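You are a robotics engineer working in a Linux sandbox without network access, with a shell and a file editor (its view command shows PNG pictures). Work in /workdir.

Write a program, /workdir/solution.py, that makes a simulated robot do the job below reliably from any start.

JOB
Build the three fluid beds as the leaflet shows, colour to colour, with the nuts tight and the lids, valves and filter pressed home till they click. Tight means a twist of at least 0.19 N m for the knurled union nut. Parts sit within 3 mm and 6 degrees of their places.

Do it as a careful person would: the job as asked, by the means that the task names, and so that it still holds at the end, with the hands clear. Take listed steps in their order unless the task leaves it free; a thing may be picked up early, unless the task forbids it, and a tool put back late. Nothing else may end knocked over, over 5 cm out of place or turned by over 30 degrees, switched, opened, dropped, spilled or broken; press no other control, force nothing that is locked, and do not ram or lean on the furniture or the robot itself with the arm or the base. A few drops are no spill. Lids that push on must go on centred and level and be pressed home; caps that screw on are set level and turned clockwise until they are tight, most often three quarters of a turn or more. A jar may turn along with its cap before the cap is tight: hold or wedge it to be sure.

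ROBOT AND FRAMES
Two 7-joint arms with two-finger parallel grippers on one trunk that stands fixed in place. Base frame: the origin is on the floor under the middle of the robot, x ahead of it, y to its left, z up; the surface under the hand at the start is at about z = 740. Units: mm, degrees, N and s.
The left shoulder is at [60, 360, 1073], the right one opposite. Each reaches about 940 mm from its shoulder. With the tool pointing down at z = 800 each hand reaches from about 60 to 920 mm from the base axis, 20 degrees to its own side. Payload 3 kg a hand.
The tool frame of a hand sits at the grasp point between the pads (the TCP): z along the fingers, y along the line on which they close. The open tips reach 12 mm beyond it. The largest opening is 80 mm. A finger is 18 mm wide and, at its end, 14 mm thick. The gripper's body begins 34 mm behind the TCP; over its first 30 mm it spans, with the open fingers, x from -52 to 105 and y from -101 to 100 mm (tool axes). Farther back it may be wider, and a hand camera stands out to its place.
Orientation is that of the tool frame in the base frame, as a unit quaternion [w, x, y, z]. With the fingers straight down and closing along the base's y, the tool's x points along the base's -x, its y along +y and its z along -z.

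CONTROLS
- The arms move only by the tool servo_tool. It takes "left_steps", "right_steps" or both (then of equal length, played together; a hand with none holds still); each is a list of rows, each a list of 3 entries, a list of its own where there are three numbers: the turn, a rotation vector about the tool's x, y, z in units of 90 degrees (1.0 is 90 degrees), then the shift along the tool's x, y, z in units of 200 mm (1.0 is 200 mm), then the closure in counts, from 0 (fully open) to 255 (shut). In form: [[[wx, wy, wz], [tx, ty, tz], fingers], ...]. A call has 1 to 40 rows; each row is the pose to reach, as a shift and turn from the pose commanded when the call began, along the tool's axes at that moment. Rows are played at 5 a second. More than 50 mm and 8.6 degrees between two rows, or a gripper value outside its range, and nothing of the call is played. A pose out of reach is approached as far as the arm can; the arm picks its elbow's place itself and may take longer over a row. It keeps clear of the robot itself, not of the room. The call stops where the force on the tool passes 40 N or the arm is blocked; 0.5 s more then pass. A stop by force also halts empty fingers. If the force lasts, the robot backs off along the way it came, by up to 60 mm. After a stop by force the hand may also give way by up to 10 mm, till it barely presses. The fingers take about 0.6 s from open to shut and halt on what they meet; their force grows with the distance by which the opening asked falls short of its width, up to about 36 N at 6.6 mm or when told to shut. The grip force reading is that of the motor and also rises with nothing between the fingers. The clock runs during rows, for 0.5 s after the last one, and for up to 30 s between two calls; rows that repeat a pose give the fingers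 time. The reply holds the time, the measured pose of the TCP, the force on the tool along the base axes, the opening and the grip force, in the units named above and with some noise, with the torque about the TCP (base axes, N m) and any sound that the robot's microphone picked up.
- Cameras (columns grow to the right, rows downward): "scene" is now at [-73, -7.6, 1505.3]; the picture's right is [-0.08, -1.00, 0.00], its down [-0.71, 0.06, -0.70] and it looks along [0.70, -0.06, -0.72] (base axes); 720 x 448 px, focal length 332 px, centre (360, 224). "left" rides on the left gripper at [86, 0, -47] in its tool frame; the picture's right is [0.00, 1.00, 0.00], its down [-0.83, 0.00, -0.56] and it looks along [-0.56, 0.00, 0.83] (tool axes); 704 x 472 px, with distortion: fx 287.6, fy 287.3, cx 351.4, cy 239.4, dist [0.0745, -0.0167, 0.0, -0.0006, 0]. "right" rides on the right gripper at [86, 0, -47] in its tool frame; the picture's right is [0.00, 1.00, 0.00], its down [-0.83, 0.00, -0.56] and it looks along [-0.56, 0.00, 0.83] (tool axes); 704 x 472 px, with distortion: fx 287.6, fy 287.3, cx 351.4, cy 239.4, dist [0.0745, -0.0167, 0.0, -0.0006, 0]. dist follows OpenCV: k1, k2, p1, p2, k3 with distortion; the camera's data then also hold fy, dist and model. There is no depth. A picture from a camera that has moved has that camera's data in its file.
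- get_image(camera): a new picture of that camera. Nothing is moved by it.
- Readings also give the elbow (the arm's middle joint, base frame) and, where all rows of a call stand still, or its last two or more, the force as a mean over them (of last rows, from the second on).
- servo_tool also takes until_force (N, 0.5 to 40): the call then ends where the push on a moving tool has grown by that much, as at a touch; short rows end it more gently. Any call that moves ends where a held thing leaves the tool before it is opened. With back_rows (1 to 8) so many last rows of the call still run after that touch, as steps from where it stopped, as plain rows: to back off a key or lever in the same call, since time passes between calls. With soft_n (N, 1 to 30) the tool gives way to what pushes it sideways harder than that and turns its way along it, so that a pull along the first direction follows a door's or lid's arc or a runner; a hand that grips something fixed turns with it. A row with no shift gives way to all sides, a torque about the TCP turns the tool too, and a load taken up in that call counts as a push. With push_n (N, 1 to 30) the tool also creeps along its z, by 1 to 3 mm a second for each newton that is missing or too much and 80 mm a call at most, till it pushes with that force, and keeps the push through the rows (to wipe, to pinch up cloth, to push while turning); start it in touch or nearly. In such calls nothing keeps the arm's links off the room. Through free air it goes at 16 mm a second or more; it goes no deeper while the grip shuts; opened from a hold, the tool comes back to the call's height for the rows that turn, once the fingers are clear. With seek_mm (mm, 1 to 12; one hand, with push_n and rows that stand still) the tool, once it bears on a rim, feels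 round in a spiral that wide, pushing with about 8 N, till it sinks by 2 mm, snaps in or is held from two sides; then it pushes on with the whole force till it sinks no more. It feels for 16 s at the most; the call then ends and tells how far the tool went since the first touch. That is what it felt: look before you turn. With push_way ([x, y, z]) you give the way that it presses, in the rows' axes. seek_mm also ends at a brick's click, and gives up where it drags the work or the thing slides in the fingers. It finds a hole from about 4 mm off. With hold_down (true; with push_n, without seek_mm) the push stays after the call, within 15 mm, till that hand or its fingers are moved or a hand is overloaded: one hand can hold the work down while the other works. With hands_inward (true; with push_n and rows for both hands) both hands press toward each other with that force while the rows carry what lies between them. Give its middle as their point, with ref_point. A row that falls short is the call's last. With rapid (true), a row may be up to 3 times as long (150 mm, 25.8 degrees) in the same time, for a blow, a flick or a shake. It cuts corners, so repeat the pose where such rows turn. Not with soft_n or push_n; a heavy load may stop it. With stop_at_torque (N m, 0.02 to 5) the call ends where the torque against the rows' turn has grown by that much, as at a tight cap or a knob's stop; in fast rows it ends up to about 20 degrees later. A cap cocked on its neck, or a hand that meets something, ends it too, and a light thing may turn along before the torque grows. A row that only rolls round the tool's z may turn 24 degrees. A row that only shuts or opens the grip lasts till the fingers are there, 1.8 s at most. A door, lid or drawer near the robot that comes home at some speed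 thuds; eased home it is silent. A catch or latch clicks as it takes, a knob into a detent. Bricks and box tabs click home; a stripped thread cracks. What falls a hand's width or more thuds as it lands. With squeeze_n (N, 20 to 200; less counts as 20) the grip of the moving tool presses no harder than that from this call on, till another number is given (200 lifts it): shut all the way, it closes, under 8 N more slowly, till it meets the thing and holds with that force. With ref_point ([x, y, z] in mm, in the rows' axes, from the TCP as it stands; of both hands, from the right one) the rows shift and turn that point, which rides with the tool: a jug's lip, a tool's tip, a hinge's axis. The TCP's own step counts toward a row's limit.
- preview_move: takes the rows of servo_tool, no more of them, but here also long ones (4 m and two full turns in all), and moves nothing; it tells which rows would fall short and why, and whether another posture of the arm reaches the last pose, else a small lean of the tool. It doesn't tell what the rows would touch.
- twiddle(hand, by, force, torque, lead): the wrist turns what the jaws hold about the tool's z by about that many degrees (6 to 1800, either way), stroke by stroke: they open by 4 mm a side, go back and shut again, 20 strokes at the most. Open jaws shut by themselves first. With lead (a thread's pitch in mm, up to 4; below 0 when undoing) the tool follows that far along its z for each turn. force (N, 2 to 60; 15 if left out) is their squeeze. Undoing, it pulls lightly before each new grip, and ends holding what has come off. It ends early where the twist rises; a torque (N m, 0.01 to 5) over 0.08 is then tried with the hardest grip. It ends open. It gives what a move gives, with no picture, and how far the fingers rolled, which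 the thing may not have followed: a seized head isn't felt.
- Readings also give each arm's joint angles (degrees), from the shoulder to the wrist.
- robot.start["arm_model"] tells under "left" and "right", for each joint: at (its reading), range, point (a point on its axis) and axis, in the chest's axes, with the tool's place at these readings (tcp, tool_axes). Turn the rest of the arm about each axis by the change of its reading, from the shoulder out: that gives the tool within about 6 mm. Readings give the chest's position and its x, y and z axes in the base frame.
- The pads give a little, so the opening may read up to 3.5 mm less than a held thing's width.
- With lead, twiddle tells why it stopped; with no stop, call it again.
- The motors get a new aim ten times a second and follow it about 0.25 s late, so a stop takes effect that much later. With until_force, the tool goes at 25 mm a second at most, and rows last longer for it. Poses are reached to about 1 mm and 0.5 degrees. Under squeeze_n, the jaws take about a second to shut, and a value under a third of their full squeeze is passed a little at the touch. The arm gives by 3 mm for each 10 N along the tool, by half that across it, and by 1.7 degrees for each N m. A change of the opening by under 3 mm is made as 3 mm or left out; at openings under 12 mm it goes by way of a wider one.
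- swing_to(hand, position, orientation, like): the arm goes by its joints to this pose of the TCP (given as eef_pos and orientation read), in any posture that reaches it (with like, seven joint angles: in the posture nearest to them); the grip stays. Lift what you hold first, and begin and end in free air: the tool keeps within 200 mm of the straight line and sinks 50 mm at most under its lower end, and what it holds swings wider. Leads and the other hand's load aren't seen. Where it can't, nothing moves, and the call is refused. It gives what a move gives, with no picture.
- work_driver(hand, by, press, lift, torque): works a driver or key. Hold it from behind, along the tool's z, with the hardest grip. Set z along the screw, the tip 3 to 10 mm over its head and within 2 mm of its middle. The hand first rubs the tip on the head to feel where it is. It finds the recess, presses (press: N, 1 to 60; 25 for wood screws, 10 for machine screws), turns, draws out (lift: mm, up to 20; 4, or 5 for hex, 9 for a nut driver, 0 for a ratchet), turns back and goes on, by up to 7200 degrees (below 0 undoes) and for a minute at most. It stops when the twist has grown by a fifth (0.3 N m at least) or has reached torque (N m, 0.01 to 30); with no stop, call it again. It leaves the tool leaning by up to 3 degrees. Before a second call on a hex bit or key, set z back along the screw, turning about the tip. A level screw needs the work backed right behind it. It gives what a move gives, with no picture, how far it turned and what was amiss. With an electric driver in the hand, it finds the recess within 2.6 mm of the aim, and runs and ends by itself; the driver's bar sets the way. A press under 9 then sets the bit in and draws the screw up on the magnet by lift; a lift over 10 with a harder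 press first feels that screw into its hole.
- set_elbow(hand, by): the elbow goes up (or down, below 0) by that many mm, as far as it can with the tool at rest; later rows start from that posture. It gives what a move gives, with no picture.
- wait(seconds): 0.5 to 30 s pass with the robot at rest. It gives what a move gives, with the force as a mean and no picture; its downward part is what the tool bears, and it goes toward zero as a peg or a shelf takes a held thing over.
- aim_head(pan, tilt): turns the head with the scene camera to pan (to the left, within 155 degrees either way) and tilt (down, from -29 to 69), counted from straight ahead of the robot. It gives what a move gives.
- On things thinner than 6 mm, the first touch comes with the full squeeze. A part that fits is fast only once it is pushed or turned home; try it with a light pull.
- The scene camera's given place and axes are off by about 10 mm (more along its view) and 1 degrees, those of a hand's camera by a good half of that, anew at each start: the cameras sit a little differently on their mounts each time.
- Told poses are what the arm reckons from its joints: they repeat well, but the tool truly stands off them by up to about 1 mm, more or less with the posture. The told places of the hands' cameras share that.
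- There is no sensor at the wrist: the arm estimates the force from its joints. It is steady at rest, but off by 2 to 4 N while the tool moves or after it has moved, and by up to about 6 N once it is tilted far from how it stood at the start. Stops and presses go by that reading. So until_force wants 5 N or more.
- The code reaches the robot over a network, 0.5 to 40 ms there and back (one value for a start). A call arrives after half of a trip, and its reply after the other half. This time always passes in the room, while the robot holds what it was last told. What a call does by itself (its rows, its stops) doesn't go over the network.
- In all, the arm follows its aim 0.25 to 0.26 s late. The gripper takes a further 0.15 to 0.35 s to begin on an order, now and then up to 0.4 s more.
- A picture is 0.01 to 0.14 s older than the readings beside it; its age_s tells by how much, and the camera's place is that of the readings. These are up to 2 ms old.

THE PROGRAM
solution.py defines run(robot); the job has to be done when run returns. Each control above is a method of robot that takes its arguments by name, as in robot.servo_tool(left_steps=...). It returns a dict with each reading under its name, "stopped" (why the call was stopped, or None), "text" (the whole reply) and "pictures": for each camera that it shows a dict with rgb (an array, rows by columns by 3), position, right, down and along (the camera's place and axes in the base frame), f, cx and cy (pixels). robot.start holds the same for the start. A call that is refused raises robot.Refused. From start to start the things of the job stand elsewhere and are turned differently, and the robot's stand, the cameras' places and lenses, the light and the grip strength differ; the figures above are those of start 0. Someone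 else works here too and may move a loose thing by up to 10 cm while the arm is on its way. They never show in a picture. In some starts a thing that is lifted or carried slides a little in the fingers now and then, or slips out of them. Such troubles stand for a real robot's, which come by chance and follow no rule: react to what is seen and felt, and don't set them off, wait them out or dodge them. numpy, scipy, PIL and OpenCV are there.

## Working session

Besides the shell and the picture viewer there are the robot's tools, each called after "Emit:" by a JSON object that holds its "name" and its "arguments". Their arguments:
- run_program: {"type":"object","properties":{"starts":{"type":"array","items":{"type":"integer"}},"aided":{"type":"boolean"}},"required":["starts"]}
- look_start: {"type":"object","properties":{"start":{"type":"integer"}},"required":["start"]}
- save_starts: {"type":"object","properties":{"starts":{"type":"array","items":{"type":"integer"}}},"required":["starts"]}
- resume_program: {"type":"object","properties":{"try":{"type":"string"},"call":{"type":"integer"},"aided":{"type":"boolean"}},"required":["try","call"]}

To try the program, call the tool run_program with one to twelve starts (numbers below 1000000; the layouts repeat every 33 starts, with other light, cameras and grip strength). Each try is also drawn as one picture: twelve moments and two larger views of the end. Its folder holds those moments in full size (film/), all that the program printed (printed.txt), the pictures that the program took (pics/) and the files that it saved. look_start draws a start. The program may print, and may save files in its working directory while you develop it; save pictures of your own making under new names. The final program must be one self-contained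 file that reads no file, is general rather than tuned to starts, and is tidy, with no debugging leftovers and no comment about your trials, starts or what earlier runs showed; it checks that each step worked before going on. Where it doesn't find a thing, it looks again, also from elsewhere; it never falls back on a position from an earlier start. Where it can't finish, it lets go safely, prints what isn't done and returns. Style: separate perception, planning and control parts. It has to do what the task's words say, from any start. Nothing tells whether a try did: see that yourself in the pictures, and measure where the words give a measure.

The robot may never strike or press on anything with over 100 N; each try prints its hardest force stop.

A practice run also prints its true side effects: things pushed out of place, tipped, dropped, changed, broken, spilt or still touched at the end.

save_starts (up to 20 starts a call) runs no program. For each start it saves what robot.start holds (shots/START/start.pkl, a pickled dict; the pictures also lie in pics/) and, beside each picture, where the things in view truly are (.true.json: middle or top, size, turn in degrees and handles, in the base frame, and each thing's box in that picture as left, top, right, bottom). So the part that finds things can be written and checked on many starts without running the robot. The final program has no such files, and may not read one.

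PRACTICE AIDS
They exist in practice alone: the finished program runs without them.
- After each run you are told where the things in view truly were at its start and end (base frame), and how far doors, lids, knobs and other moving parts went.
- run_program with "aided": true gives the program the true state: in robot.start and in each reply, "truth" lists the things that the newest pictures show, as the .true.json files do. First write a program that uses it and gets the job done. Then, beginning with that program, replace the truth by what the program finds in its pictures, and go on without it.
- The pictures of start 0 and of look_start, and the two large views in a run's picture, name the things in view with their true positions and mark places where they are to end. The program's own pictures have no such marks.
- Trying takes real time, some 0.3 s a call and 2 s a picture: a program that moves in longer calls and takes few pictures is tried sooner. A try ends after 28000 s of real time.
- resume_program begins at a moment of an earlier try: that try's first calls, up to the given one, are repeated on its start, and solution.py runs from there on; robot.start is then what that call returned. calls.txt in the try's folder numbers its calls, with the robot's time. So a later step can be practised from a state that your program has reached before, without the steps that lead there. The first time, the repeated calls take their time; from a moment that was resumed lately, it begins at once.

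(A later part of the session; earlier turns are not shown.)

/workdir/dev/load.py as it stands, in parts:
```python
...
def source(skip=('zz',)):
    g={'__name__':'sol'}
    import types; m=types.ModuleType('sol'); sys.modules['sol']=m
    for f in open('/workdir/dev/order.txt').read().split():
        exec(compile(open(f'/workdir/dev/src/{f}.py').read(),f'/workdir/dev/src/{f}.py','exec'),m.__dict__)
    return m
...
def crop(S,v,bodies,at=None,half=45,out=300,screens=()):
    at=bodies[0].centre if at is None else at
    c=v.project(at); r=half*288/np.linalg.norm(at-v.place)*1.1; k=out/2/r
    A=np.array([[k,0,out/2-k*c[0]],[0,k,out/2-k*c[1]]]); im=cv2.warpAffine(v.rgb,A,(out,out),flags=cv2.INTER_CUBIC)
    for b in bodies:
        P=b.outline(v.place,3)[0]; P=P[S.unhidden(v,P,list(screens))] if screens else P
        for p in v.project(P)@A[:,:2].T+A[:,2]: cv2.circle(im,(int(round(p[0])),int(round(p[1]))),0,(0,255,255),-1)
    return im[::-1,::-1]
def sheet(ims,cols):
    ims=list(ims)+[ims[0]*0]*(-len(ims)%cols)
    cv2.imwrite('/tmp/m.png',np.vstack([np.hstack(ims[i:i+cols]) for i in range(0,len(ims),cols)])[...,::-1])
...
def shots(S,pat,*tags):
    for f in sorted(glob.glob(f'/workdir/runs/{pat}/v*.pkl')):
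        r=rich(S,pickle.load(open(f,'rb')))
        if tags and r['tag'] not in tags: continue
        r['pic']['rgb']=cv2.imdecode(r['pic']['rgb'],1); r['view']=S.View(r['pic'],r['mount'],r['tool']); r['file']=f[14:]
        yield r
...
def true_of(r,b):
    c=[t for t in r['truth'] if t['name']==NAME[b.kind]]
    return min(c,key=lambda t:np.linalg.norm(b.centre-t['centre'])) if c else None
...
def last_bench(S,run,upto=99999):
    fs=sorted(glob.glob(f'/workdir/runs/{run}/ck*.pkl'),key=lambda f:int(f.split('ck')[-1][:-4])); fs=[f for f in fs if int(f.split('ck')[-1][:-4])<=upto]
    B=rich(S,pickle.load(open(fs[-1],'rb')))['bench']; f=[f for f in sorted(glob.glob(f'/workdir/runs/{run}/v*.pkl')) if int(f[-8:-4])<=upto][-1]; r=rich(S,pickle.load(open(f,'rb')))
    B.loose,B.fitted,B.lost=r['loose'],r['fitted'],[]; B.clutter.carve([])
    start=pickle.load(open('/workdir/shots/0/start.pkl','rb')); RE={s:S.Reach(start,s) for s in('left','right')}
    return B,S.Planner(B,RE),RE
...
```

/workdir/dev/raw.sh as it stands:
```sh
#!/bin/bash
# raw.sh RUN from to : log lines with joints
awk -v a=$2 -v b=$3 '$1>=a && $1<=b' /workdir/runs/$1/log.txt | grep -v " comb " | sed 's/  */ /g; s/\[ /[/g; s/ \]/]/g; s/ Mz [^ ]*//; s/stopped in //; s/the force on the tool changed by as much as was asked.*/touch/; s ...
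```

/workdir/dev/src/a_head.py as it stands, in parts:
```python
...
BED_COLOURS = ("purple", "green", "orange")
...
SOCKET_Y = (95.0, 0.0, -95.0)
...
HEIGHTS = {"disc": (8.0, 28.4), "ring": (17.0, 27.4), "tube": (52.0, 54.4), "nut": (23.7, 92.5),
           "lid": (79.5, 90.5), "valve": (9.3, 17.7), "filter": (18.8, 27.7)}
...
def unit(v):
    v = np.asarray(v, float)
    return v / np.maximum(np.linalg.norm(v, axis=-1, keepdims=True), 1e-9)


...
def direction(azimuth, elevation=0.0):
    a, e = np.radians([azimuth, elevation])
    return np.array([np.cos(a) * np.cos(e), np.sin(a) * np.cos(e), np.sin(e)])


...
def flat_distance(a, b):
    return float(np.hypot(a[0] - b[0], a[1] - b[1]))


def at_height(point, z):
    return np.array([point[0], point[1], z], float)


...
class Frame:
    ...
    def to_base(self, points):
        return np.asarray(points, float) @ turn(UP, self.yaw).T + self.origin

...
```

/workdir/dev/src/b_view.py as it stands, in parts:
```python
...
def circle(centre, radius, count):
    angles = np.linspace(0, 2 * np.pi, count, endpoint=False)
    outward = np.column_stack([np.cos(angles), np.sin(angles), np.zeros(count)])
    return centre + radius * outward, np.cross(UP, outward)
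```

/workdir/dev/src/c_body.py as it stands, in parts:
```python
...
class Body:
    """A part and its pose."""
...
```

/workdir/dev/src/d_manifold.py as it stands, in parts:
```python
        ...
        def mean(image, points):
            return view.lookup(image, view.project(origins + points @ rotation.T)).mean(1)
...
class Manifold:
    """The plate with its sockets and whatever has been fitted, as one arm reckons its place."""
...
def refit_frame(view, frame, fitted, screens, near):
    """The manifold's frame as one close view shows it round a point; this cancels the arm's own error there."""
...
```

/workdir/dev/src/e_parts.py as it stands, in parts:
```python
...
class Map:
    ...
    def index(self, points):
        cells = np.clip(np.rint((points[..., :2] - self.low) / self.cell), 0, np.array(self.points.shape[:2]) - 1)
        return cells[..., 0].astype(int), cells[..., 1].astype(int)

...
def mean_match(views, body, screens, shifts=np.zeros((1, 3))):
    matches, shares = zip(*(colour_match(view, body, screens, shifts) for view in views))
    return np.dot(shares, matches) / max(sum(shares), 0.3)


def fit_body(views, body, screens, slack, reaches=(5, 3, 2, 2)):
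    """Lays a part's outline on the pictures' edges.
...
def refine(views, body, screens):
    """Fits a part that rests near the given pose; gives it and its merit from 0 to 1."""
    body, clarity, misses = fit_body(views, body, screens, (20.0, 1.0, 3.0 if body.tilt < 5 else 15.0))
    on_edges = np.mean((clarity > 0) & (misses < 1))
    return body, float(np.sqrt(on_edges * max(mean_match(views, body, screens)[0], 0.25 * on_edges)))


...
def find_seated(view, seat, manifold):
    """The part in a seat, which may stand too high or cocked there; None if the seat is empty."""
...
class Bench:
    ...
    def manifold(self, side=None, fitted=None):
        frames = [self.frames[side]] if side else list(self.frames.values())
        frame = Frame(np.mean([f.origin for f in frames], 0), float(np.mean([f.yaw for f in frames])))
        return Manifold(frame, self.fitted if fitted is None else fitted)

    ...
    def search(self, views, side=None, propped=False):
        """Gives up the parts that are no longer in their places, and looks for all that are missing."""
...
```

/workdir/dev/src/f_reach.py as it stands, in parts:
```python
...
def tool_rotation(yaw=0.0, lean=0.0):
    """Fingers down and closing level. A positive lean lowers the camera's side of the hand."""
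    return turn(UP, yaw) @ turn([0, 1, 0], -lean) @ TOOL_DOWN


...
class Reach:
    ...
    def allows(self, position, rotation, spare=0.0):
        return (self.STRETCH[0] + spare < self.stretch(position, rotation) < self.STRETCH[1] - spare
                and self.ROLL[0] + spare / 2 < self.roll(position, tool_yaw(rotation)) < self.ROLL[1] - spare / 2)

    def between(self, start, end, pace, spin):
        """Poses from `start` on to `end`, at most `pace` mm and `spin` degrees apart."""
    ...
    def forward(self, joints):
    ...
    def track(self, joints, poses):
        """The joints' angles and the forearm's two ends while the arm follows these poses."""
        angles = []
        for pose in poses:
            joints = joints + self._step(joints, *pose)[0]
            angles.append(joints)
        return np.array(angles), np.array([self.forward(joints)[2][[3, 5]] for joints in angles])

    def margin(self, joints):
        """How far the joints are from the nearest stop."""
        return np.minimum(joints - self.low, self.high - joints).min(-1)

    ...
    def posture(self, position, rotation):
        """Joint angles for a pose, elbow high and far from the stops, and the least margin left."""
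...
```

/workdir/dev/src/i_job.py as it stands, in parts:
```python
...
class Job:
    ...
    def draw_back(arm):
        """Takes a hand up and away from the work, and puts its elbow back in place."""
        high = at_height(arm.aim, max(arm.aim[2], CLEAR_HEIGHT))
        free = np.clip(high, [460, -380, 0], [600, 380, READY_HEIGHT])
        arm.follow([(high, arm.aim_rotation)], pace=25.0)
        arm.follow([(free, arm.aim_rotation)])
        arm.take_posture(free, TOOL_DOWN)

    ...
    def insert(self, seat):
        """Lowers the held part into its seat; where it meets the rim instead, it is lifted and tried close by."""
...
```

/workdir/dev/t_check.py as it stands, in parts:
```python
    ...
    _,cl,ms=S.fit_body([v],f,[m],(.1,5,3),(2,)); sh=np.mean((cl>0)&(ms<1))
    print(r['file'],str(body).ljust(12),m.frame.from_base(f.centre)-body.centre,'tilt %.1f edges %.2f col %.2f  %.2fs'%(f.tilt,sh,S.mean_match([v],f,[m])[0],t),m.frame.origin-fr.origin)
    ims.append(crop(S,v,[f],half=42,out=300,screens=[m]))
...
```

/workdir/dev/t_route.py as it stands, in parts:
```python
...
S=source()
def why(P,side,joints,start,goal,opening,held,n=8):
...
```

```bash
cd /workdir/dev; cat > /tmp/t.py <<'E'
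import sys; sys.path.insert(0,'/workdir/dev')
from t_route import *
B,P,RE=last_bench(S,'028_start1',1222)
for x in (563,613):
  for y in (180,130,80,35,-15,-60,-110):
    s=f'{x} {y:4d}'
    for side in RE:
      r=RE[side]; s+=' |'
      for yaw in (-45,-20,0,20,45):
        R=S.tool_rotation(yaw*r.sign,36.5); p=np.array([x,y,800.])-R@[3,0,17]; q,m=r.posture(p,R)
        # lean over from upright, elbow well placed
        R0=S.tool_rotation(yaw*r.sign,0); A,_=r.track(r.posture(p,R0)[0],r.between((p,R0),(p,R),30,4))
        s+=' %4d/%3d,%4d,%3d'%(q[5],A[-1][5],A[-1][4],r.margin(A).min()) if r.allows(p,R) else ' '*18
    print(s)
E
timeout 300 python /tmp/t.py; grep -h -A8 "line_up valve" ../runs/02[68]*/log.txt | grep -B1 "look line_up" | grep servo | sed 's/  */ /g' | awk '{print}' | sed 's/.*servo \(.\) [0-9]* \(\[[^]]*\]\).* q /\1 \2 /' | sort | uniq | head -30
```

```text
563  180 |  -23/-23,   9,  9  -33/-32,   0,  0  -27/-26,  -3,  6  -11/-11, -23, 21   12/ 15, -36,  5 |   -8/ -8,  -1, 24    0/  0, -13, 33   15/ 16, -21, 38   34/ 36, -20, 23                  
563  130 |  -24/-24,   5,  8  -30/-30,   0,  2  -22/-21,  -7, 11   -5/ -4, -27, 28   18/ 21, -31,  5 |  -13/-13,   0, 19   -5/ -5, -11, 27    8/ 10, -22, 39   27/ 29, -22, 22                  
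563   80 |  -24/-24,   3,  8  -27/-26,   0,  6  -16/-16, -12, 16    1/  2, -29, 23   24/ 26, -27,  6 |  -17/-17,   1, 15  -11/-11,  -9, 21    2/  3, -22, 36   20/ 22, -25, 21                  
563   35 |  -23/-23,   2,  9  -23/-23,  -2,  9  -11/-11, -16, 21    6/  8, -29, 21   30/ 31, -23,  7 |  -20/-20,   1, 12  -16/-16,  -6, 16   -2/ -2, -20, 30   14/ 17, -27, 21                  
563  -15 |  -21/-21,   1, 11  -18/-18,  -5, 14   -5/ -4, -19, 28   12/ 14, -28, 21                   |  -22/-22,   2, 10  -21/-21,  -3, 11   -8/ -8, -17, 24    8/ 10, -29, 21                  
563  -60 |  -18/-18,   1, 14  -13/-13,  -8, 19    0/  0, -21, 33   18/ 20, -26, 21                   |  -24/-24,   2,  8  -25/-25,  -1,  7  -14/-14, -14, 18    3/  4, -30, 22   27/ 29, -25,  7
563 -110 |  -15/-15,   0, 17   -8/ -8, -11, 24    6/  7, -22, 39   24/ 26, -23, 22                   |  -24/-24,   4,  8  -29/-29,   0,  3  -19/-19,  -9, 13   -2/ -2, -28, 25   21/ 23, -30,  6
613  180 |  -17/-17,  12, 15  -27/-27,   0,  5  -22/-22,  -4, 10   -8/ -8, -20, 24   14/ 17, -31, 12 |   -4/ -4,   0, 28    3/  3, -12, 36   18/ 18, -19, 41   37/ 38, -19, 27                  
613  130 |  -18/-18,   8, 14  -25/-25,   0,  7  -18/-18,  -7, 14   -2/ -2, -24, 30   20/ 22, -28, 11 |   -8/ -8,   1, 24   -2/ -2, -10, 30   11/ 12, -20, 45   29/ 30, -21, 27                  
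613   80 |  -18/-18,   6, 14  -22/-22,  -1, 10  -13/-13, -11, 19    2/  3, -26, 30   26/ 28, -24, 11 |  -12/-12,   2, 20   -8/ -8,  -8, 24    4/  5, -19, 38   22/ 24, -23, 26                  
613   35 |  -17/-17,   5, 15  -19/-19,  -2, 13   -8/ -8, -15, 24    8/  9, -26, 28   31/ 33, -21, 12 |  -14/-14,   3, 18  -12/-12,  -6, 20    0/  0, -18, 32   16/ 18, -24, 26                  
613  -15 |  -15/-15,   3, 17  -14/-14,  -5, 18   -2/ -2, -17, 30   14/ 15, -25, 26   37/ 39, -18, 12 |  -17/-17,   4, 15  -17/-17,  -3, 15   -6/ -6, -16, 26   10/ 12, -26, 27   33/ 35, -20, 12
613  -60 |  -13/-13,   3, 19  -10/-10,  -7, 22    2/  2, -19, 35   19/ 21, -24, 26                   |  -18/-18,   5, 14  -21/-21,  -1, 11  -11/-11, -13, 21    5/  6, -26, 29   28/ 30, -23, 12
613 -110 |  -10/-10,   1, 22   -5/ -5,  -9, 27    8/  9, -20, 42   26/ 28, -22, 26                   |  -18/-18,   7, 14  -24/-24,   0,  8  -16/-16,  -9, 16    0/  0, -25, 32   22/ 24, -26, 11
l [ 552.3 -110. 817.7] [ 86 50 -42 113 -4 6 66] 
l [554.1 -14.9 817.4] [ 91 50 -43 122 51 -1 14] 
l [554.2 81.1 815.8] [ 82 44 -53 137 -28 -17 76] 
l [554.9 80.6 816.6] [ 68 38 -26 134 44 -18 6] 
l [555.1 80.7 817.3] [ 82 43 -51 137 -23 -17 71] 
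l [555.8 -14.8 819.5] [ 76 40 -42 121 -58 0 105] 
l [556. 178.6 816.9] [ 81 42 -51 144 3 -12 60] 
l [556.1 79.8 817.1] [ 78 41 -44 138 0 -16 49] 
l [556.2 176.5 818.3] [ 82 42 -52 144 -1 -11 64] 
l [556.8 84.1 817.7] [ 82 45 -56 135 -41 -17 87] 
l [605.2 128.7 817.1] [ 64 40 -39 134 -7 -18 45] 
r [ 555.2 -109.8 817. ] [ -25 37 50 131 -117 37 119] 
r [ 555.4 -110.7 817.4] [ 77 40 -46 141 -8 -19 54] 
r [ 556.9 -110.2 817.1] [ 68 36 -32 140 19 -20 26] 
r [554.2 -14.9 817.2] [ 93 52 -45 121 80 1 -13] 
r [554.5 -8.9 818.6] [ 84 44 -45 130 -7 -8 61] 
r [555.3 -9.2 818.7] [ 85 45 -39 128 36 -7 23] 
r [555.8 -15.2 817.7] [ 78 42 -48 124 -60 -5 107] 
r [555.8 85.3 819.1] [ 94 56 -47 114 38 7 32] 
```

```bash
cd /workdir/dev; cat > t_fore.py <<'E'
from load import *
import re
S=source()
for run in ('028_start0','028_start1'):
    B,P,RE=last_bench(S,run); fr=B.manifold().frame
    pts=np.vstack([S.circle(fr.to_base([0,y,86.5]),r,40)[0] for y in S.SOCKET_Y for r in (23.5,12)])
    for l in open(f'/workdir/runs/{run}/log.txt'):
        if ('forearm on' in l and ' . ' in l) or l.startswith('1165') and run[-1]=='0':
            side='left' if 'servo l' in l else 'right'; q=np.array(re.search(r' q \[([^]]*)\]',l)[1].split(),float)
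            _,_,p,a=RE[side].forward(q); z=S.unit(a[4]*np.sign(a[4]@(p[5]-p[3]))); y=a[5]; x=np.cross(y,z)
            L=(pts-p[5])@np.array([x,y,z]).T; d=np.hypot(np.hypot(L[:,0],L[:,1]),np.maximum(L[:,2],0))
            print(run[-1],l[:4],side,q,'wrist',p[5].round(),[L[i*80+d[i*80:i*80+80].argmin()].round() for i in range(3) if d[i*80:i*80+80].min()<150])
print(RE['left'].points, RE['left'].axes, RE['right'].axes)
E
timeout 200 python t_fore.py | sed 's/array//g; s/\.,/,/g; s/  */ /g'
```

```text
0 1165 left [ 12. 73. 14. 58. -12. 20. -7.] wrist [694. 135. 907.] [([ 40, -31, 39.]), ([ 23, -118, 70.])]
0 1175 left [ 25. 71. -6. 57. -15. 24. 37.] wrist [691. 108. 928.] [([ 52, -30, 45.]), ([ 5, -108, 63.])]
0 1182 left [ 3. 68. 18. 72. -47. -4. -159.] wrist [679. 197. 893.] [([-36, -76, 58.])]
0 1185 left [ 3. 68. 18. 72. -48. -4. -158.] wrist [679. 197. 893.] [([-37, -75, 58.])]
0 1195 left [ 29. 64. -17. 70. -55. 6. -99.] wrist [684. 153. 946.] [([-32, -78, 63.])]
0 1205 left [ 35. 71. -18. 59. -13. 17. 46.] wrist [672. 71. 931.] [([ 50, -37, 47.]), ([ 7, -77, 64.])]
0 1220 left [ 4. 72. 20. 63. -14. 7. -13.] wrist [698. 183. 901.] [([ 37, -73, 48.])]
0 1269 right [ 27. 73. 1. 50. -55. 24. -108.] wrist [675. -40. 947.] [([-37, 92, 89.]), ([45, 62, 52.]), ([87, 47, 33.])]
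0 1281 right [ 36. 71. -20. 60. -10. 16. 44.] wrist [671. -74. 930.] [([26, 58, 54.]), ([58, 23, 45.])]
0 1303 left [ 19. 76. 13. 49. -58. 28. -115.] wrist [686. 69. 925.] [([ 45, -40, 38.]), ([ -5, -71, 61.])]
1 1110 left [ 48. 66. -41. 87. -22. 14. -90.] wrist [636. 173. 925.] [([-47, -81, 31.])]
[[ 60. 360.1 1073.1]
 [ 60. 360.1 1073.1]
 [ 87.2 354.5 1387.9]
 [ 165.8 330.3 1380.7]
 [ 529.7 217.5 1285.2]
 [ 529.7 217.5 1285.2]
 [ 613.5 191.3 1178.1]] [[ 0. 0. -1. ]
 [ 0.2 0.98 0. ]
 [-0.09 0.02 -1. ]
 [ 0.29 0.96 -0.01]
 [-0.86 0.27 0.44]
 [ 0.3 0.95 0. ]
 [ 0. -0. 1. ]] [[ 0. 0. 1. ]
 [-0.1 1. 0. ]
 [-0.23 -0.02 0.97]
 [-0.19 0.98 -0.02]
 [ 0.78 0.14 -0.6 ]
 [-0.18 0.98 -0. ]
 [-0. -0. -1. ]]
```

```bash
cd /workdir/dev
tr() { grep TROUBLE ../runs/$1/log.txt | cut -c1-100 | sed 's/  */ /g'; }; tr 028_start9 | head -8;  n=$(grep "TROUBLE.*missed" ../runs/028_start9/log.txt | head -1 | awk '{print $1}'); ./raw.sh 028_start9 $((n-8)) $((n+8)) | grep -vE "look |measure"; n=$(grep "TROUBLE.*held as" ../runs/028_start9/log.txt | head -1 | awk '{print $1}'); echo; ./raw.sh 028_start9 $((n-10)) $((n)) | grep -vE "look |measure"
```

```text
 101 150 TROUBLE the fingers missed the disc
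 211 319 TROUBLE the left arm was stopped: stopped in row 10 (left hand): the held thing lef
 268 426 TROUBLE the filter is not held as planned
 331 552 TROUBLE the right arm was stopped: stopped in row 7 (right hand): the force on the 
1330 2260 TROUBLE the fingers met something beside the valve
1337 2271 TROUBLE no hand can get at the valve
1344 2289 TROUBLE no hand can get at the valve
1351 2318 TROUBLE no hand can get at the valve
93 . servo l 3 [425.9 238.3 806.5] F [1.6 -0.9 0.4] w 56.4 q [-12 11 26 157 -20 14 -74] 
94 . servo l 10 until_f [425.5 239.1 761.6] F [-0.7 0.6 1.2] w 56.4 q [-2 20 12 154 -33 7 -63] 
95 . servo l 1 [425.5 239.2 761.7] F [-0.6 0.4 1.3] w 56.4 q [-2 20 12 154 -33 7 -63] 
96 . servo l 3 [425.5 237.8 761.9] F [0.8 -0.4 0.5] w 56.4 q [-2 20 12 154 -33 8 -63] 
97 . servo l 3 [425.5 237.8 761.9] F [0.7 -0.5 0.5] w 56.4 q [-2 20 12 154 -33 8 -63] 
98 . servo l 3 [425.7 238.9 761.1] F [0.7 -0.2 -1.] w 56.4 q [0 20 11 154 -34 7 -62] 
99 . servo l 2 [425.5 238.1 762.3] F [0.4 -1.1 5.8] w 0.0 q [0 20 11 154 -34 7 -62] 
100 . servo l 2 [425.3 238.2 762.4] F [0.6 -1.1 1.8] w 56.4 q [-1 20 11 154 -34 7 -62] 
101 . servo l 2 [425.4 238.4 778.3] F [0.8 0.7 -2.] w 56.4 q [-5 17 16 155 -30 10 -65] 
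101 TROUBLE the fingers missed the disc
101 find_missing
101 look_round [425.5 238.4 749.]
102 . servo l 2 [425.4 238.4 778.4] F [0.7 0.5 -1.9] w 80.1 q [-5 17 16 155 -30 10 -65] 
103 . servo l 17 [476.5 238.4 926.3] F [-0.6 -0.1 -0.7] w 80.1 q [0 4 14 135 5 61 12] 
105 . servo l 19 [448.8 288.8 924.9] F [1.3 -2.1 0.4] w 80.1 q [10 -10 -3 153 17 41 -121] 
107 . servo l 7 [470.6 270.1 924.5] F [0.1 0.1 0.3] w 80.1 q [12 -4 -2 146 11 47 -143] 
108 fit disc [0. 95. 8.] t0 h0
108 take disc [433.1 235.1 745.1] t4 h-137 
109 . servo l 17 [471.9 196.6 861.1] F [-0.9 -0.7 0.4] w 80.1 q [17 13 6 135 -11 52 -13] 

258 . servo r 22 [739.5 -42.6 810.3] F [-1.4 1.5 0.6] w 80.1 q [26 57 -1 69 2 56 20] 
259 . servo r 5 [744.2 -43.5 801.5] F [-1. 1.1 0.6] w 80.1 q [28 57 -4 70 5 52 37] 
260 . servo r 2 [744.2 -43.5 801.5] F [-1. 1.2 0.5] w 69.0 q [28 57 -4 70 5 52 37] 
261 -> filter [750. -45.7 754.7] t90 h61 
261 grip filter [750. -45.7 754.7] t90 h61 
262 . servo r 3 [744.1 -44.5 801.5] F [-1.2 1.3 0.9] w 69.0 q [28 57 -5 70 5 53 37] 
263 . servo r 11 until_f [744.3 -44.6 756.3] F [-2.4 0.5 0.6] w 69.0 q [28 62 -4 68 5 50 37] 
264 . servo r 1 [744.4 -44.5 757.7] F [-2.4 0.7 -0.1] w 69.0 q [28 62 -4 68 5 50 37] 
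265 . servo r 3 [744.5 -44.4 756.2] F [-2. 0.9 0.6] w 69.0 q [28 63 -4 67 5 51 37] 
266 . servo r 3 [743.7 -44.2 757.4] F [-1. 1.3 0.7] w 69.0 q [27 62 -4 68 5 50 36] 
267 . servo r 2 [743.6 -44.2 757.2] F [-1. 1.3 0.4] w 43.5 q [27 62 -4 68 5 50 36] 
268 . servo r 3 until_f [743.8 -44.2 787.6] F [-1.4 0.5 -1.3] w 43.5 q [28 59 -4 70 5 52 37] 
268 TROUBLE the filter is not held as planned
```

```bash
cd /workdir/dev; n=$(grep "TROUBLE.*passed its\|TROUBLE.*force on" ../runs/028_start9/log.txt | head -1 | awk '{print $1}'); ./raw.sh 028_start9 $((n-4)) $((n)); n=$(grep "TROUBLE.*met some" ../runs/028_start9/log.txt | head -1 | awk '{print $1}'); echo; ./raw.sh 028_start9 $((n-6)) $((n+8)) | grep -vE "look |measure"
```

```text
327 . servo r 33 [803.7 -287. 818.5] F [-1.2 1.8 0.5] w 24.6 q [-8 48 16 98 18 9 -47] STOP row 7 (right hand): the force on the tool passed its limit at 40 N (the reading
328 . servo r 5 [803.9 -286.9 818.6] F [-1.7 1.1 0.7] w 0.0 q [-8 48 16 98 18 9 -47] 
329 . servo r 7 [803.8 -286.9 970.3] F [-1. 1.7 -0.3] w 0.0 q [-7 31 13 100 16 22 -40] 
330 . servo r 6 [600.4 -287.7 970.5] F [-1.4 1.3 -0.1] w 0.0 q [-19 2 30 142 48 11 -64] 
331 . swing r 0 [600. -286.9 970.4] F [-1.1 1.1 -0.1] w 0.0 q [7 7 1 126 0 47 8] 
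331 TROUBLE the right arm was stopped: row 7 (right hand): the force on the tool passed its limit at 40 N (the readings are from after the stop)
331 find_missing
331 look_round [804.3 -286.8 795.4]

1324 -> valve [841.3 26.3 748.] t84 h-144 true [842.0, 28.0, 748.0] tilt 84 err [-0.7 -1.7 0.]
1325 . servo l 6 [843.3 27.2 801.7] F [-0.5 -3. -1.7] w 80.1 q [11 72 24 53 -58 39 -119] 
1326 . servo l 2 [843.4 27.3 801.8] F [-0.3 -3.1 -1.9] w 36.6 q [11 72 24 53 -58 39 -119] 
1327 -> valve [841.2 26.5 748.] t84 h-143 true [842.0, 28.0, 748.0] tilt 84 err [-0.8 -1.5 0.]
1327 grip valve [841.2 26.5 748.] t84 h-143 
1328 . servo l 3 [843.4 28.8 801.8] F [-1.3 -1.6 -1.4] w 36.6 q [11 72 24 54 -58 39 -118] 
1329 . servo l 11 until_f [847.4 25.3 786.6] F [1.9 -2.5 -2.4] w 36.6 q [13 76 23 50 -58 38 -118] STOP row 8 (left hand): the arm was blocked (forearm on something outsid
1330 . servo l 1 [846.4 26.8 812.5] F [0.9 -1. -1.3] w 36.6 q [12 72 24 54 -58 39 -118] 
1330 TROUBLE the fingers met something beside the valve
1330 find_missing
1330 fit valve [-64. 0. 9.3] t0 h0
1330 set_aside valve [841.2 26.5 748.] t84 h-143
1330 look_round [841.2 26.5 748.]
1331 . servo l 2 [847.2 26.3 814.2] F [0.5 -3.3 -0.5] w 80.1 q [12 72 24 53 -57 39 -118] 
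1332 . servo l 7 [790.8 26.2 927.6] F [0.4 -1.5 0.6] w 80.1 q [3 53 34 73 -47 49 -131] 
1334 . servo l 24 [792.2 49.6 926.8] F [-0.6 -1.1 -0.9] w 80.1 q [8 50 22 70 -20 51 7] 
1336 . servo l 5 [788.1 35.9 926.8] F [0.1 -0.7 -1.4] w 80.1 q [13 50 17 69 -20 52 24] 
1337 -> valve [841.4 26.3 748.] t84 h-143 true [842.0, 28.0, 748.0] tilt 84 err [-0.6 -1.7 0.]
1337 untangle 
1337 TROUBLE no hand can get at the valve
1337 find_missing
1337 fit valve [-64. 0. 9.3] t0 h0
1337 set_aside valve [841.4 26.3 748.] t84 h-143
1337 look_round [841.4 26.3 748.]
1338 . servo l 24 [789.2 27.2 928.] F [-0.6 1.2 -1.2] w 80.1 q [15 69 30 34 -28 82 -138] 
```

```bash
cd /workdir/dev; ./raw.sh 028_start9 84 92 | grep -vE "look |measure| \. "; echo; ./raw.sh 028_start9 268 345 | grep -vE "look |measure|find_miss|grip " | awk '!/ \. / || ($1>318 && $1<328)' | cut -c1-135; grep "take.*tube\|-> .*tube" ../runs/028_start9/log.txt | sed 's/  */ /g' | cut -c1-120 | grep -v take
```

```text
86 take disc [426. 238.3 746.9] t5 h-89 
89 -> disc [425.7 238.1 749.5] t12 h-119 true [426.0, 239.0, 745.0] tilt 0 err [-0.3 -0.9 4.5]
92 -> disc [425.5 238.4 749.] t11 h-106 true [426.0, 239.0, 745.0] tilt 0 err [-0.5 -0.6 4.]
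92 grip disc [425.5 238.4 749.] t11 h-106 

268 TROUBLE the filter is not held as planned
269 put_down 0.0
274 CKPT 6 0
274 persist purple tube [0. 95. 52.] t0 h0
274 fit purple tube [0. 95. 52.] t0 h0
274 take purple tube [647.8 -246.1 772.3] t0 h-144 
277 -> purple tube [647.5 -246.6 772.9] t0 h0 true [647.0, -246.0, 771.0] tilt 0 err [0.5 -0.6 1.9]
280 -> purple tube [647.4 -246.5 772.9] t0 h0 true [647.0, -246.0, 771.0] tilt 0 err [0.4 -0.5 1.9]
284 held purple tube [-0.4 0. 21.4] t180 h-180 right yaw 30 lean 0 open 52
284 insert purple tube [0. 95. 52.] t0 h0
284 line_up purple tube [0. 95. 52.] t0 h0
287 inhand purple tube [-0.4 0. 21.4] -> [0.1 -0.1 21.] swing 0.4 tilt 0.5 true [677.0, 130.0, 839.0] tilt 0 err [-0.1 0. 2.4]
287 lined aim [677.7 130.1 821.6] nominal [677.9 130.1 821.9] depth 2.4
314 check purple tube [0. 95. 52.] t0 h0
314 inspect purple tube [0. 95. 52.] t0 h0
316 seen purple tube [677.7 130.1 821.1] t0 h121 rise -0.4 true [677.0, 130.0, 820.0] tilt 0 err [0.7 0.1 1.1]
316 CKPT 7 0
316 persist green tube [0. 0. 52.] t0 h0
316 fit green tube [0. 0. 52.] t0 h0
316 set_aside green tube [904.3 -304.7 773.2] t1 h160
316 take green tube [904.3 -304.7 773.2] t1 h160 
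319 -> green tube [904.6 -305. 772.9] t0 h0 true [903.0, -304.0, 771.0] tilt 0 err [1.6 -1. 1.9]
320 . servo r 8 [903.5 -305. 840.1] F [-1.9 1.6 -0.3] w 80.1 q [-4 63 11 64 12 28 -41] 
321 . servo r 2 [903.5 -304.8 840.1] F [-2.1 1.4 0.3] w 52.2 q [-4 63 11 64 12 28 -41] 
322 -> green tube [904.2 -305.4 772.9] t0 h0 true [903.0, -304.0, 771.0] tilt 0 err [1.2 -1.4 1.9]
323 . servo r 10 until_f [904.1 -305.5 795.9] F [-2.1 0.3 1.] w 52.2 q [-4 68 11 60 12 26 -42] 
324 . servo r 1 [904.2 -305.6 796.] F [-2.3 0.5 0.9] w 52.2 q [-4 68 11 60 12 26 -42] 
325 . servo r 2 [904.1 -305.6 796.1] F [-2.3 0.6 0.7] w 39.6 q [-4 68 11 60 12 26 -42] 
326 . servo r 3 until_f [904.4 -305. 826.1] F [-1.4 0.4 -0.1] w 38.4 q [-4 64 11 63 12 27 -41] 
326 held green tube [11.4 0. 20.2] t150 h180 right yaw 30 lean 30 open 52
326 put_down 90.0
327 . servo r 33 [803.7 -287. 818.5] F [-1.2 1.8 0.5] w 24.6 q [-8 48 16 98 18 9 -47] STOP row 7 (right hand): the force on the tool pa
331 TROUBLE the right arm was stopped: row 7 (right hand): the force on the tool passed its limit at 40 N (the readings are from after 
331 look_round [804.3 -286.8 795.4]
338 fit green tube [0. 0. 52.] t0 h0
338 take green tube [804.7 -288.3 772.5] t0 h-116 
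340 -> green tube [804.6 -288.9 772.9] t0 h0 true [804.0, -288.0, 771.0] tilt 0 err [0.6 -0.9 1.9]
343 -> green tube [804.6 -288.8 772.9] t0 h0 true [804.0, -288.0, 771.0] tilt 0 err [0.6 -0.8 1.9]
 277 472 -> purple tube [ 647.5 -246.6 772.9] t0 h0 true [647.0, -246.0, 771.0] tilt 0 err [ 0.5 -0.6 1.9]
 280 475 -> purple tube [ 647.4 -246.5 772.9] t0 h0 true [647.0, -246.0, 771.0] tilt 0 err [ 0.4 -0.5 1.9]
 319 529 -> green tube [ 904.6 -305. 772.9] t0 h0 true [903.0, -304.0, 771.0] tilt 0 err [ 1.6 -1. 1.9]
 322 534 -> green tube [ 904.2 -305.4 772.9] t0 h0 true [903.0, -304.0, 771.0] tilt 0 err [ 1.2 -1.4 1.9]
 340 579 -> green tube [ 804.6 -288.9 772.9] t0 h0 true [804.0, -288.0, 771.0] tilt 0 err [ 0.6 -0.9 1.9]
 343 583 -> green tube [ 804.6 -288.8 772.9] t0 h0 true [804.0, -288.0, 771.0] tilt 0 err [ 0.6 -0.8 1.9]
 365 617 -> orange tube [ 453. -113.9 772.9] t0 h0 true [452.0, -114.0, 771.0] tilt 0 err [1. 0.1 1.9]
 368 621 -> orange tube [ 453.1 -114.1 772.9] t0 h0 true [452.0, -114.0, 771.0] tilt 0 err [ 1.1 -0.1 1.9]
```

```bash
cd /workdir/dev; grep -h -B2 " held .*tube" ../runs/02[68]*/log.txt | grep -v "^--" | sed 's/.* w \([0-9.]*\) .*/\1/; s/.*lean/lean/' | paste - - - | sort | uniq -c | sort -k5 | tr '\t\n' ' ;' | sed 's/  */ /g'; echo; cat > /tmp/t.py <<'E'
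import sys; sys.path.insert(0,'/workdir/dev')
from load import *
S=source(); ims=[]
for r in shots(S,'028_start9','take'):
    if r['n'] in (89,92):
        b=S.Body('disc',np.array([425.7,238.1,749.5]),S.direction(-119,78)); t=S.Body('disc',np.array([426,238.7,745.3]))
        ims+= [crop(S,r['view'],[b]),crop(S,r['view'],[t])]; print(S.refine([r['view']],b,[]),S.refine([r['view']],t,[]))
    if r['n']>92: break
sheet(ims,4)
E
rm -f /tmp/m.png; timeout 200 python /tmp/t.py
```

```text
 1 40.0 40.0 lean -15 open 52; 1 39.2 39.2 lean 0 open 52; 2 39.4 39.4 lean 0 open 52; 2 39.6 39.6 lean 0 open 52; 4 39.9 39.9 lean 0 open 52; 5 39.3 39.3 lean 0 open 52; 6 39.5 39.5 lean 0 open 52; 7 39.8 39.8 lean 0 open 52; 7 40.0 40.0 lean 0 open 52; 2 39.5 39.5 lean 20 open 52; 2 39.8 39.8 lean 20 open 52; 1 39.6 38.4 lean 30 open 52; 1 39.0 39.0 lean 42 open 52;
(Body(kind='disc', centre=array([425.7 , 238.04, 747.68]), axis=array([-0.15, -0.21,  0.97]), colour=''), 0.8780810031331476) (Body(kind='disc', centre=array([425.88, 238.  , 744.34]), axis=array([ 0., -0.,  1.]), colour=''), 0.9183817996433965)
(Body(kind='disc', centre=array([425.26, 236.33, 748.08]), axis=array([-0.11, -0.23,  0.97]), colour=''), 0.6935366084373884) (Body(kind='disc', centre=array([426.33, 237.66, 745.  ]), axis=array([ 0.01, -0.  ,  1.  ]), colour=''), 0.8733787848448564)
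```

View /tmp/m.png

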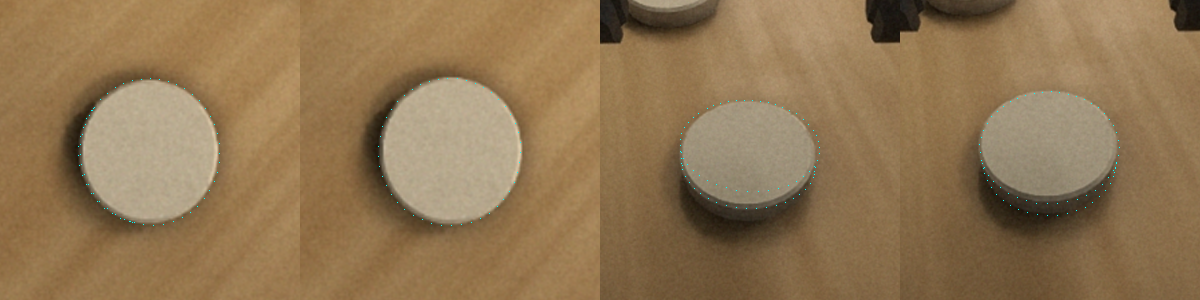

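```bash
cd /workdir/dev
cat > tw.sh <<'E'
#!/bin/bash
# torque readings per nut
awk '/ tighten nut/{printf "\n%s tighten %s %s:", $1,$6,$7; n=0; s=""} / twist /{n++; s=s" "int($4*10+0.5)} / inspect nut/&&n{printf " n=%d ...%s", n, substr(s,length(s)-70); n=0} /seen nut/&&t{printf " | %s", substr($0,index($0,"rise"),48)} / tighten nut/{t=1} / lid/{t=0}' /workdir/runs/$1/log.txt; echo
E
chmod +x tw.sh; for s in 0 1 9 10 12; do ./tw.sh 028_start$s; done; ./tw.sh 028_start11 | head -6
```

```text
407 tighten 0. 95.: n=39 ... 1 2 0 -1 0 1 0 0 0 1 3 0 0 1 0 1 -1 0 3 -1 1 3 1 2 0 1 4 0 1 0 4 4 5 5 | rise -0.2 true [677.0, 80.0, 792.0] tilt 0 err [
542 tighten 0. 0.:
553 tighten 0. 0.: n=110 ... 0 3 3 1 0 1 2 4 0 0 0 1 0 2 -1 4 0 0 0 1 3 1 1 3 1 3 0 0 0 3 4 4 5 5 2 | rise -0.3 true [677.0, -15.0, 792.0] tilt 0 err 
940 tighten 0. -95.: n=39 ... 0 3 0 0 1 -1 2 1 1 3 2 0 0 1 1 0 0 1 0 0 0 3 1 0 1 2 0 2 2 1 4 0 5 5 5 | rise -0.2 true [677.0, -110.0, 792.0] tilt 0 err

431 tighten 0. 95.: n=35 ... 0 3 0 3 0 1 0 1 0 0 -1 0 0 2 2 2 0 1 1 0 0 0 0 1 0 1 0 0 1 1 0 3 5 5 5 | rise -0.1 true [627.0, 80.0, 792.0] tilt 0 err [
552 tighten 0. 0.: n=109 ...0 -1 3 2 0 -1 0 -1 1 1 2 2 -2 0 0 0 2 0 1 -1 -2 0 3 4 2 3 0 2 5 3 5 5 2 | rise -0.2 true [627.0, -15.0, 792.0] tilt 0 err 
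927 tighten 0. -95.: n=34 ... -1 -1 0 0 0 0 -4 -1 0 2 -2 1 1 0 0 2 -1 -3 0 0 -6 0 0 -1 0 1 0 1 5 5 5 | rise -0.2 true [627.0, -110.0, 792.0] tilt 0 err

469 tighten 0. 95.: n=40 ... -1 -1 -2 0 1 0 0 2 -1 0 0 1 1 -2 2 1 0 0 -1 3 0 0 0 -1 0 1 1 5 1 5 5 5 | rise -0.2 true [677.0, 130.0, 792.0] tilt 0 err 
606 tighten 0. 0.: n=117 ...1 1 -1 -1 0 0 2 2 3 3 3 0 0 -2 1 1 1 0 0 0 0 -2 0 0 1 1 0 2 2 4 5 0 5 5 | rise -0.2 true [677.0, 35.0, 792.0] tilt 0 err [
988 tighten 0. -95.: n=39 ...3 1 3 1 2 1 2 0 1 3 0 1 1 0 3 1 2 3 0 2 1 0 0 0 2 1 1 1 1 0 2 3 1 5 5 5 | rise -0.4 true [677.0, -60.0, 792.0] tilt 0 err 

416 tighten 0. 95.: n=34 ... 1 2 -1 3 1 2 0 3 0 2 1 0 2 1 4 0 1 1 1 3 3 2 2 1 3 2 1 0 0 3 5 4 5 5 | rise 0.2 true [627.0, 80.0, 792.0] tilt 0 err [-
527 tighten 0. 0.: n=99 ...0 2 2 4 3 0 2 1 0 1 1 2 1 2 3 3 3 2 1 2 1 2 2 2 0 4 1 3 1 0 4 1 5 4 5 5 | rise -0.4 true [627.0, -15.0, 792.0] tilt 0 err 
872 tighten 0. -95.: n=7 ... 1 5 2 3 4 4 3 | rise 7.3 true [627.0, -110.0, 799.0] tilt 0 err 
902 tighten 0. -95.: n=20 ... 0 3 4 0 3 2 3 3 2 0 5 4 2 2 1 2 2 4 5 3 | rise 1.2 true [627.0, -110.0, 793.0] tilt 0 err 

373 tighten 0. 95.: n=37 ...1 3 1 0 2 3 1 3 2 1 0 2 2 2 2 2 2 2 1 1 0 3 0 0 1 3 1 0 3 1 0 2 2 5 4 5 | rise 0.1 true [627.0, 180.0, 792.0] tilt 0 err [
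493 tighten 0. 0.: n=104 ...0 1 3 0 1 0 1 1 1 2 1 0 1 0 1 0 1 1 0 1 2 1 2 0 2 1 1 3 1 1 1 2 4 5 5 5 | rise -0.2 true [627.0, 85.0, 792.0] tilt 0 err [
832 tighten 0. -95.: n=40 ...2 2 2 4 1 1 4 3 1 0 3 1 2 2 1 3 2 3 1 3 1 1 1 3 1 2 1 4 0 0 3 3 3 5 5 5 | rise -0.1 true [627.0, -10.0, 792.0] tilt 0 err 

517 tighten 0. 95.: n=15 ... 0 3 1 1 1 0 4 4 3 3 4 2 2 1 4 | rise 4.7 true [677.0, 130.0, 797.0] tilt 0 err [
580 tighten 0. 95.: n=25 ... 2 0 2 2 2 3 1 3 1 0 2 0 1 1 3 3 2 1 2 3 2 3 4 5 5 | rise -0.2 true [677.0, 130.0, 792.0] tilt 0 err 
664 tighten 0. 0.: n=120 ... 4 3 3 2 0 2 -1 0 1 2 1 0 1 2 3 0 0 0 2 1 1 2 0 2 2 1 1 1 1 3 3 5 4 3 5 | rise 8.7 true [677.0, 35.0, 792.0] tilt 0 err [-
1045 tighten 0. 0.: n=3 ... 5 5 5 | rise 8.4 true [677.0, 35.0, 792.0] tilt 0 err [-
1063 tighten 0. 0.: n=3 ... 5 5 5 | rise 8.5 true [677.0, 35.0, 792.0] tilt 0 err [-
```

```bash
cd /workdir/dev
cat > /tmp/t.py <<'E'
import sys; sys.path.insert(0,'/workdir/dev')
from load import *
S=source(); ims=[]
for r in shots(S,'028_start11','inspect'):
    if 1000<r['n']<1050 or 650<r['n']<670:
        v=r['view']; b=r['subject']; fr=S.refit_frame(v,r['frame'],r['fitted'],[],r['frame'].to_base(b.centre)); M=S.Manifold(fr,[o for o in r['fitted'] if o is not b])
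        seen=S.find_seated(v,b,M); t=S.replace(b,centre=fr.to_base(b.centre))
        ims+= [crop(S,v,[seen],at=t.centre,out=400,screens=[M]),crop(S,v,[t],out=400,screens=[M])]
        for rise in (0,3,6,9):
            body,cl,ms=S.fit_body([v],S.replace(t,centre=t.centre+rise*S.UP),[M],(0.1,5,3),(8,6,4,3,2,2)); print(r['n'],rise,body.centre-t.centre,'%.1f'%body.tilt,S.mean_match([v],body,[M]),'%.2f %.2f'%(np.mean((cl>0)&(ms<1)),np.mean(cl*np.exp(-ms**2))))
ims=[np.clip(i*1.6,0,255).astype(np.uint8) for i in ims]
sheet(ims,4)
E
rm -f /tmp/m.png; timeout 200 python /tmp/t.py
```

```text
664 0 [ 0.    0.02 -0.17] 1.1 [0.45] 0.76 0.46
664 3 [ 0.    0.02 -0.13] 1.1 [0.45] 0.78 0.48
664 6 [0.01 0.   3.46] 12.3 [0.3] 0.54 0.27
664 9 [ 0.   -0.01  9.22] 2.0 [0.23] 0.53 0.29
1045 0 [-0.   -0.   -0.25] 0.7 [0.11] 0.80 0.48
1045 3 [-0.   -0.   -0.24] 0.7 [0.11] 0.80 0.48
1045 6 [ 0.   -0.02  1.79] 9.9 [0.18] 0.63 0.33
1045 9 [ 0.01 -0.    8.67] 2.6 [0.22] 0.52 0.28
```

View /tmp/m.png

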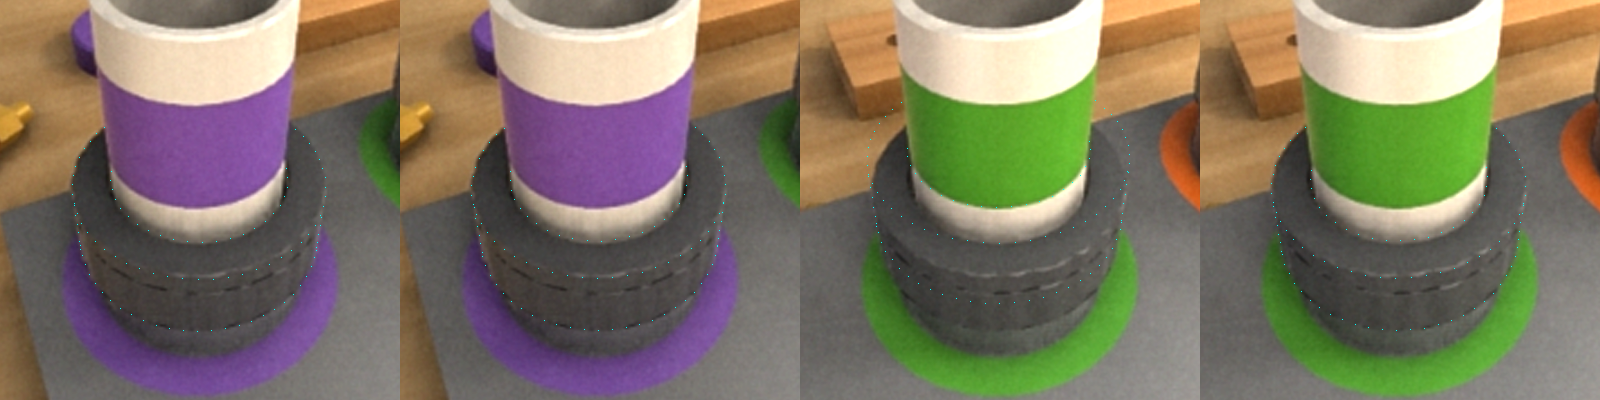

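```bash
cd /workdir/dev; cat > t_seat.py <<'E'
from load import *
S=source(); rows=[]
NEXT={'disc':'ring','ring':'tube','tube':'nut','nut':'lid'}
for pat in sys.argv[1:]:
  for r in shots(S,pat,'inspect'):
    v=r['view']; b=r['subject']; fr=S.refit_frame(v,r['frame'],r['fitted'],[],r['frame'].to_base(b.centre))
    t=true_of(r,S.replace(b,centre=fr.to_base(b.centre)))
    tr=t['centre'][2]-768-b.centre[2] if t and S.flat_distance(t['centre'],fr.to_base(b.centre))<5 else None
    cases=[(b,[o for o in r['fitted'] if o is not b],True)]
    if b.kind in NEXT:
        k=NEXT[b.kind]; col=S.BED_COLOURS[S.SOCKET_Y.index(round(b.centre[1]))] if k in('tube','lid') else ''
        cases.append((S.Body(k,S.at_height(b.centre,S.HEIGHTS[k][0]+9*(k=='nut')),colour=col),r['fitted'],False))
    for s,others,present in cases:
        M=S.Manifold(fr,others); F=[]
        for rise in (0,3,6,9,12,16,20):
            c=fr.to_base(s.centre); body,cl,ms=S.fit_body([v],S.replace(s,centre=c+rise*S.UP),[M],(0.1,5,3),(8,6,4,3,2,2))
            F.append((body.centre[2]-c[2],body.tilt,S.mean_match([v],body,[M])[0],np.mean((cl>0)&(ms<1)),np.mean(cl*np.exp(-ms**2))))
        rows.append((r['file'],s.kind,present,tr,np.array(F)))
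pickle.dump(rows,open('/tmp/seat.pkl','wb'))
E
timeout 570 python t_seat.py '026_*' '028_*'; cat > /tmp/t.py <<'E'
import pickle,numpy as np
np.set_printoptions(precision=2,suppress=True,linewidth=170)
R=pickle.load(open('/tmp/seat.pkl','rb'))
for k in 'disc ring tube nut lid valve filter'.split():
  for p in (True,False):
    B=np.array([F[(F[:,4]*(F[:,2]+.4)*np.r_[1.12,np.ones(6)]).argmax()] for f,kk,pp,t,F in R if kk==k and pp==p])
    if len(B): print(k,p,len(B),'match',np.percentile(B[:,2],[0,5,50,95,100]),'edges',np.percentile(B[:,3],[0,5,50,95,100]))
  for w in (0,.4):
    E=np.array([F[(F[:,4]*(F[:,2]+w)*np.r_[1.12,np.ones(6)]).argmax()][:2]-[t,0] for f,kk,pp,t,F in R if kk==k and pp and t is not None])
    if len(E): print('    w',w,'err',np.percentile(E[:,0],[0,5,50,95,100]),'tilt',np.percentile(E[:,1],[50,95,100]))
E
python /tmp/t.py
```

```text
disc True 39 match [0.68 0.72 0.76 0.8  0.81] edges [0.65 0.68 0.78 0.83 0.83]
    w 0 err [-1.85 -1.7  -1.09 -0.48 -0.15] tilt [1.23 1.84 3.02]
    w 0.4 err [-1.85 -1.7  -1.09 -0.48 -0.15] tilt [1.23 1.84 3.02]
ring True 45 match [0.3  0.44 0.67 0.77 0.84] edges [0.49 0.54 0.7  0.8  0.81]
ring False 39 match [0.27 0.34 0.38 0.5  0.53] edges [0.44 0.47 0.53 0.58 0.59]
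    w 0 err [-3.46 -1.53 -0.28  3.22  3.65] tilt [1.62 5.23 7.27]
    w 0.4 err [-3.46 -1.53 -0.28  3.22  3.65] tilt [1.62 5.23 7.27]
tube True 32 match [0.72 0.73 0.76 0.8  0.81] edges [0.75 0.77 0.86 0.89 0.89]
tube False 45 match [-0.4  -0.29 -0.21 -0.14 -0.12] edges [0.26 0.33 0.43 0.54 0.56]
    w 0 err [-0.87 -0.62 -0.16  0.11  0.42] tilt [0.37 0.79 1.11]
    w 0.4 err [-0.87 -0.62 -0.16  0.11  0.42] tilt [0.37 0.79 1.11]
nut True 73 match [-0.25  0.08  0.37  0.59  0.61] edges [0.52 0.67 0.77 0.85 0.89]
nut False 32 match [-0.35 -0.3  -0.16  0.05  0.08] edges [0.42 0.44 0.53 0.6  0.61]
    w 0 err [-0.76 -0.66 -0.4   8.43  8.88] tilt [1.42 2.77 3.6 ]
    w 0.4 err [-0.76 -0.66 -0.46 -0.12  0.11] tilt [1.12 2.41 2.74]
lid True 26 match [0.71 0.71 0.73 0.75 0.76] edges [0.57 0.67 0.87 0.93 0.93]
lid False 73 match [-0.21 -0.12 -0.    0.02  0.04] edges [0.25 0.32 0.45 0.54 0.6 ]
    w 0 err [-1.06 -1.01 -0.47  0.22  0.26] tilt [0.5  1.12 1.61]
    w 0.4 err [-1.06 -1.01 -0.47  0.22  0.26] tilt [0.5  1.12 1.61]
valve True 22 match [0.   0.   0.85 0.86 0.87] edges [0.49 0.54 0.82 0.91 0.91]
    w 0 err [0.26 0.28 0.74 1.49 1.65] tilt [2.29 4.9  5.38]
    w 0.4 err [0.26 0.28 0.74 1.49 1.65] tilt [2.29 4.9  5.38]
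filter True 6 match [0.76 0.78 0.85 0.86 0.86] edges [0.58 0.61 0.69 0.72 0.73]
```

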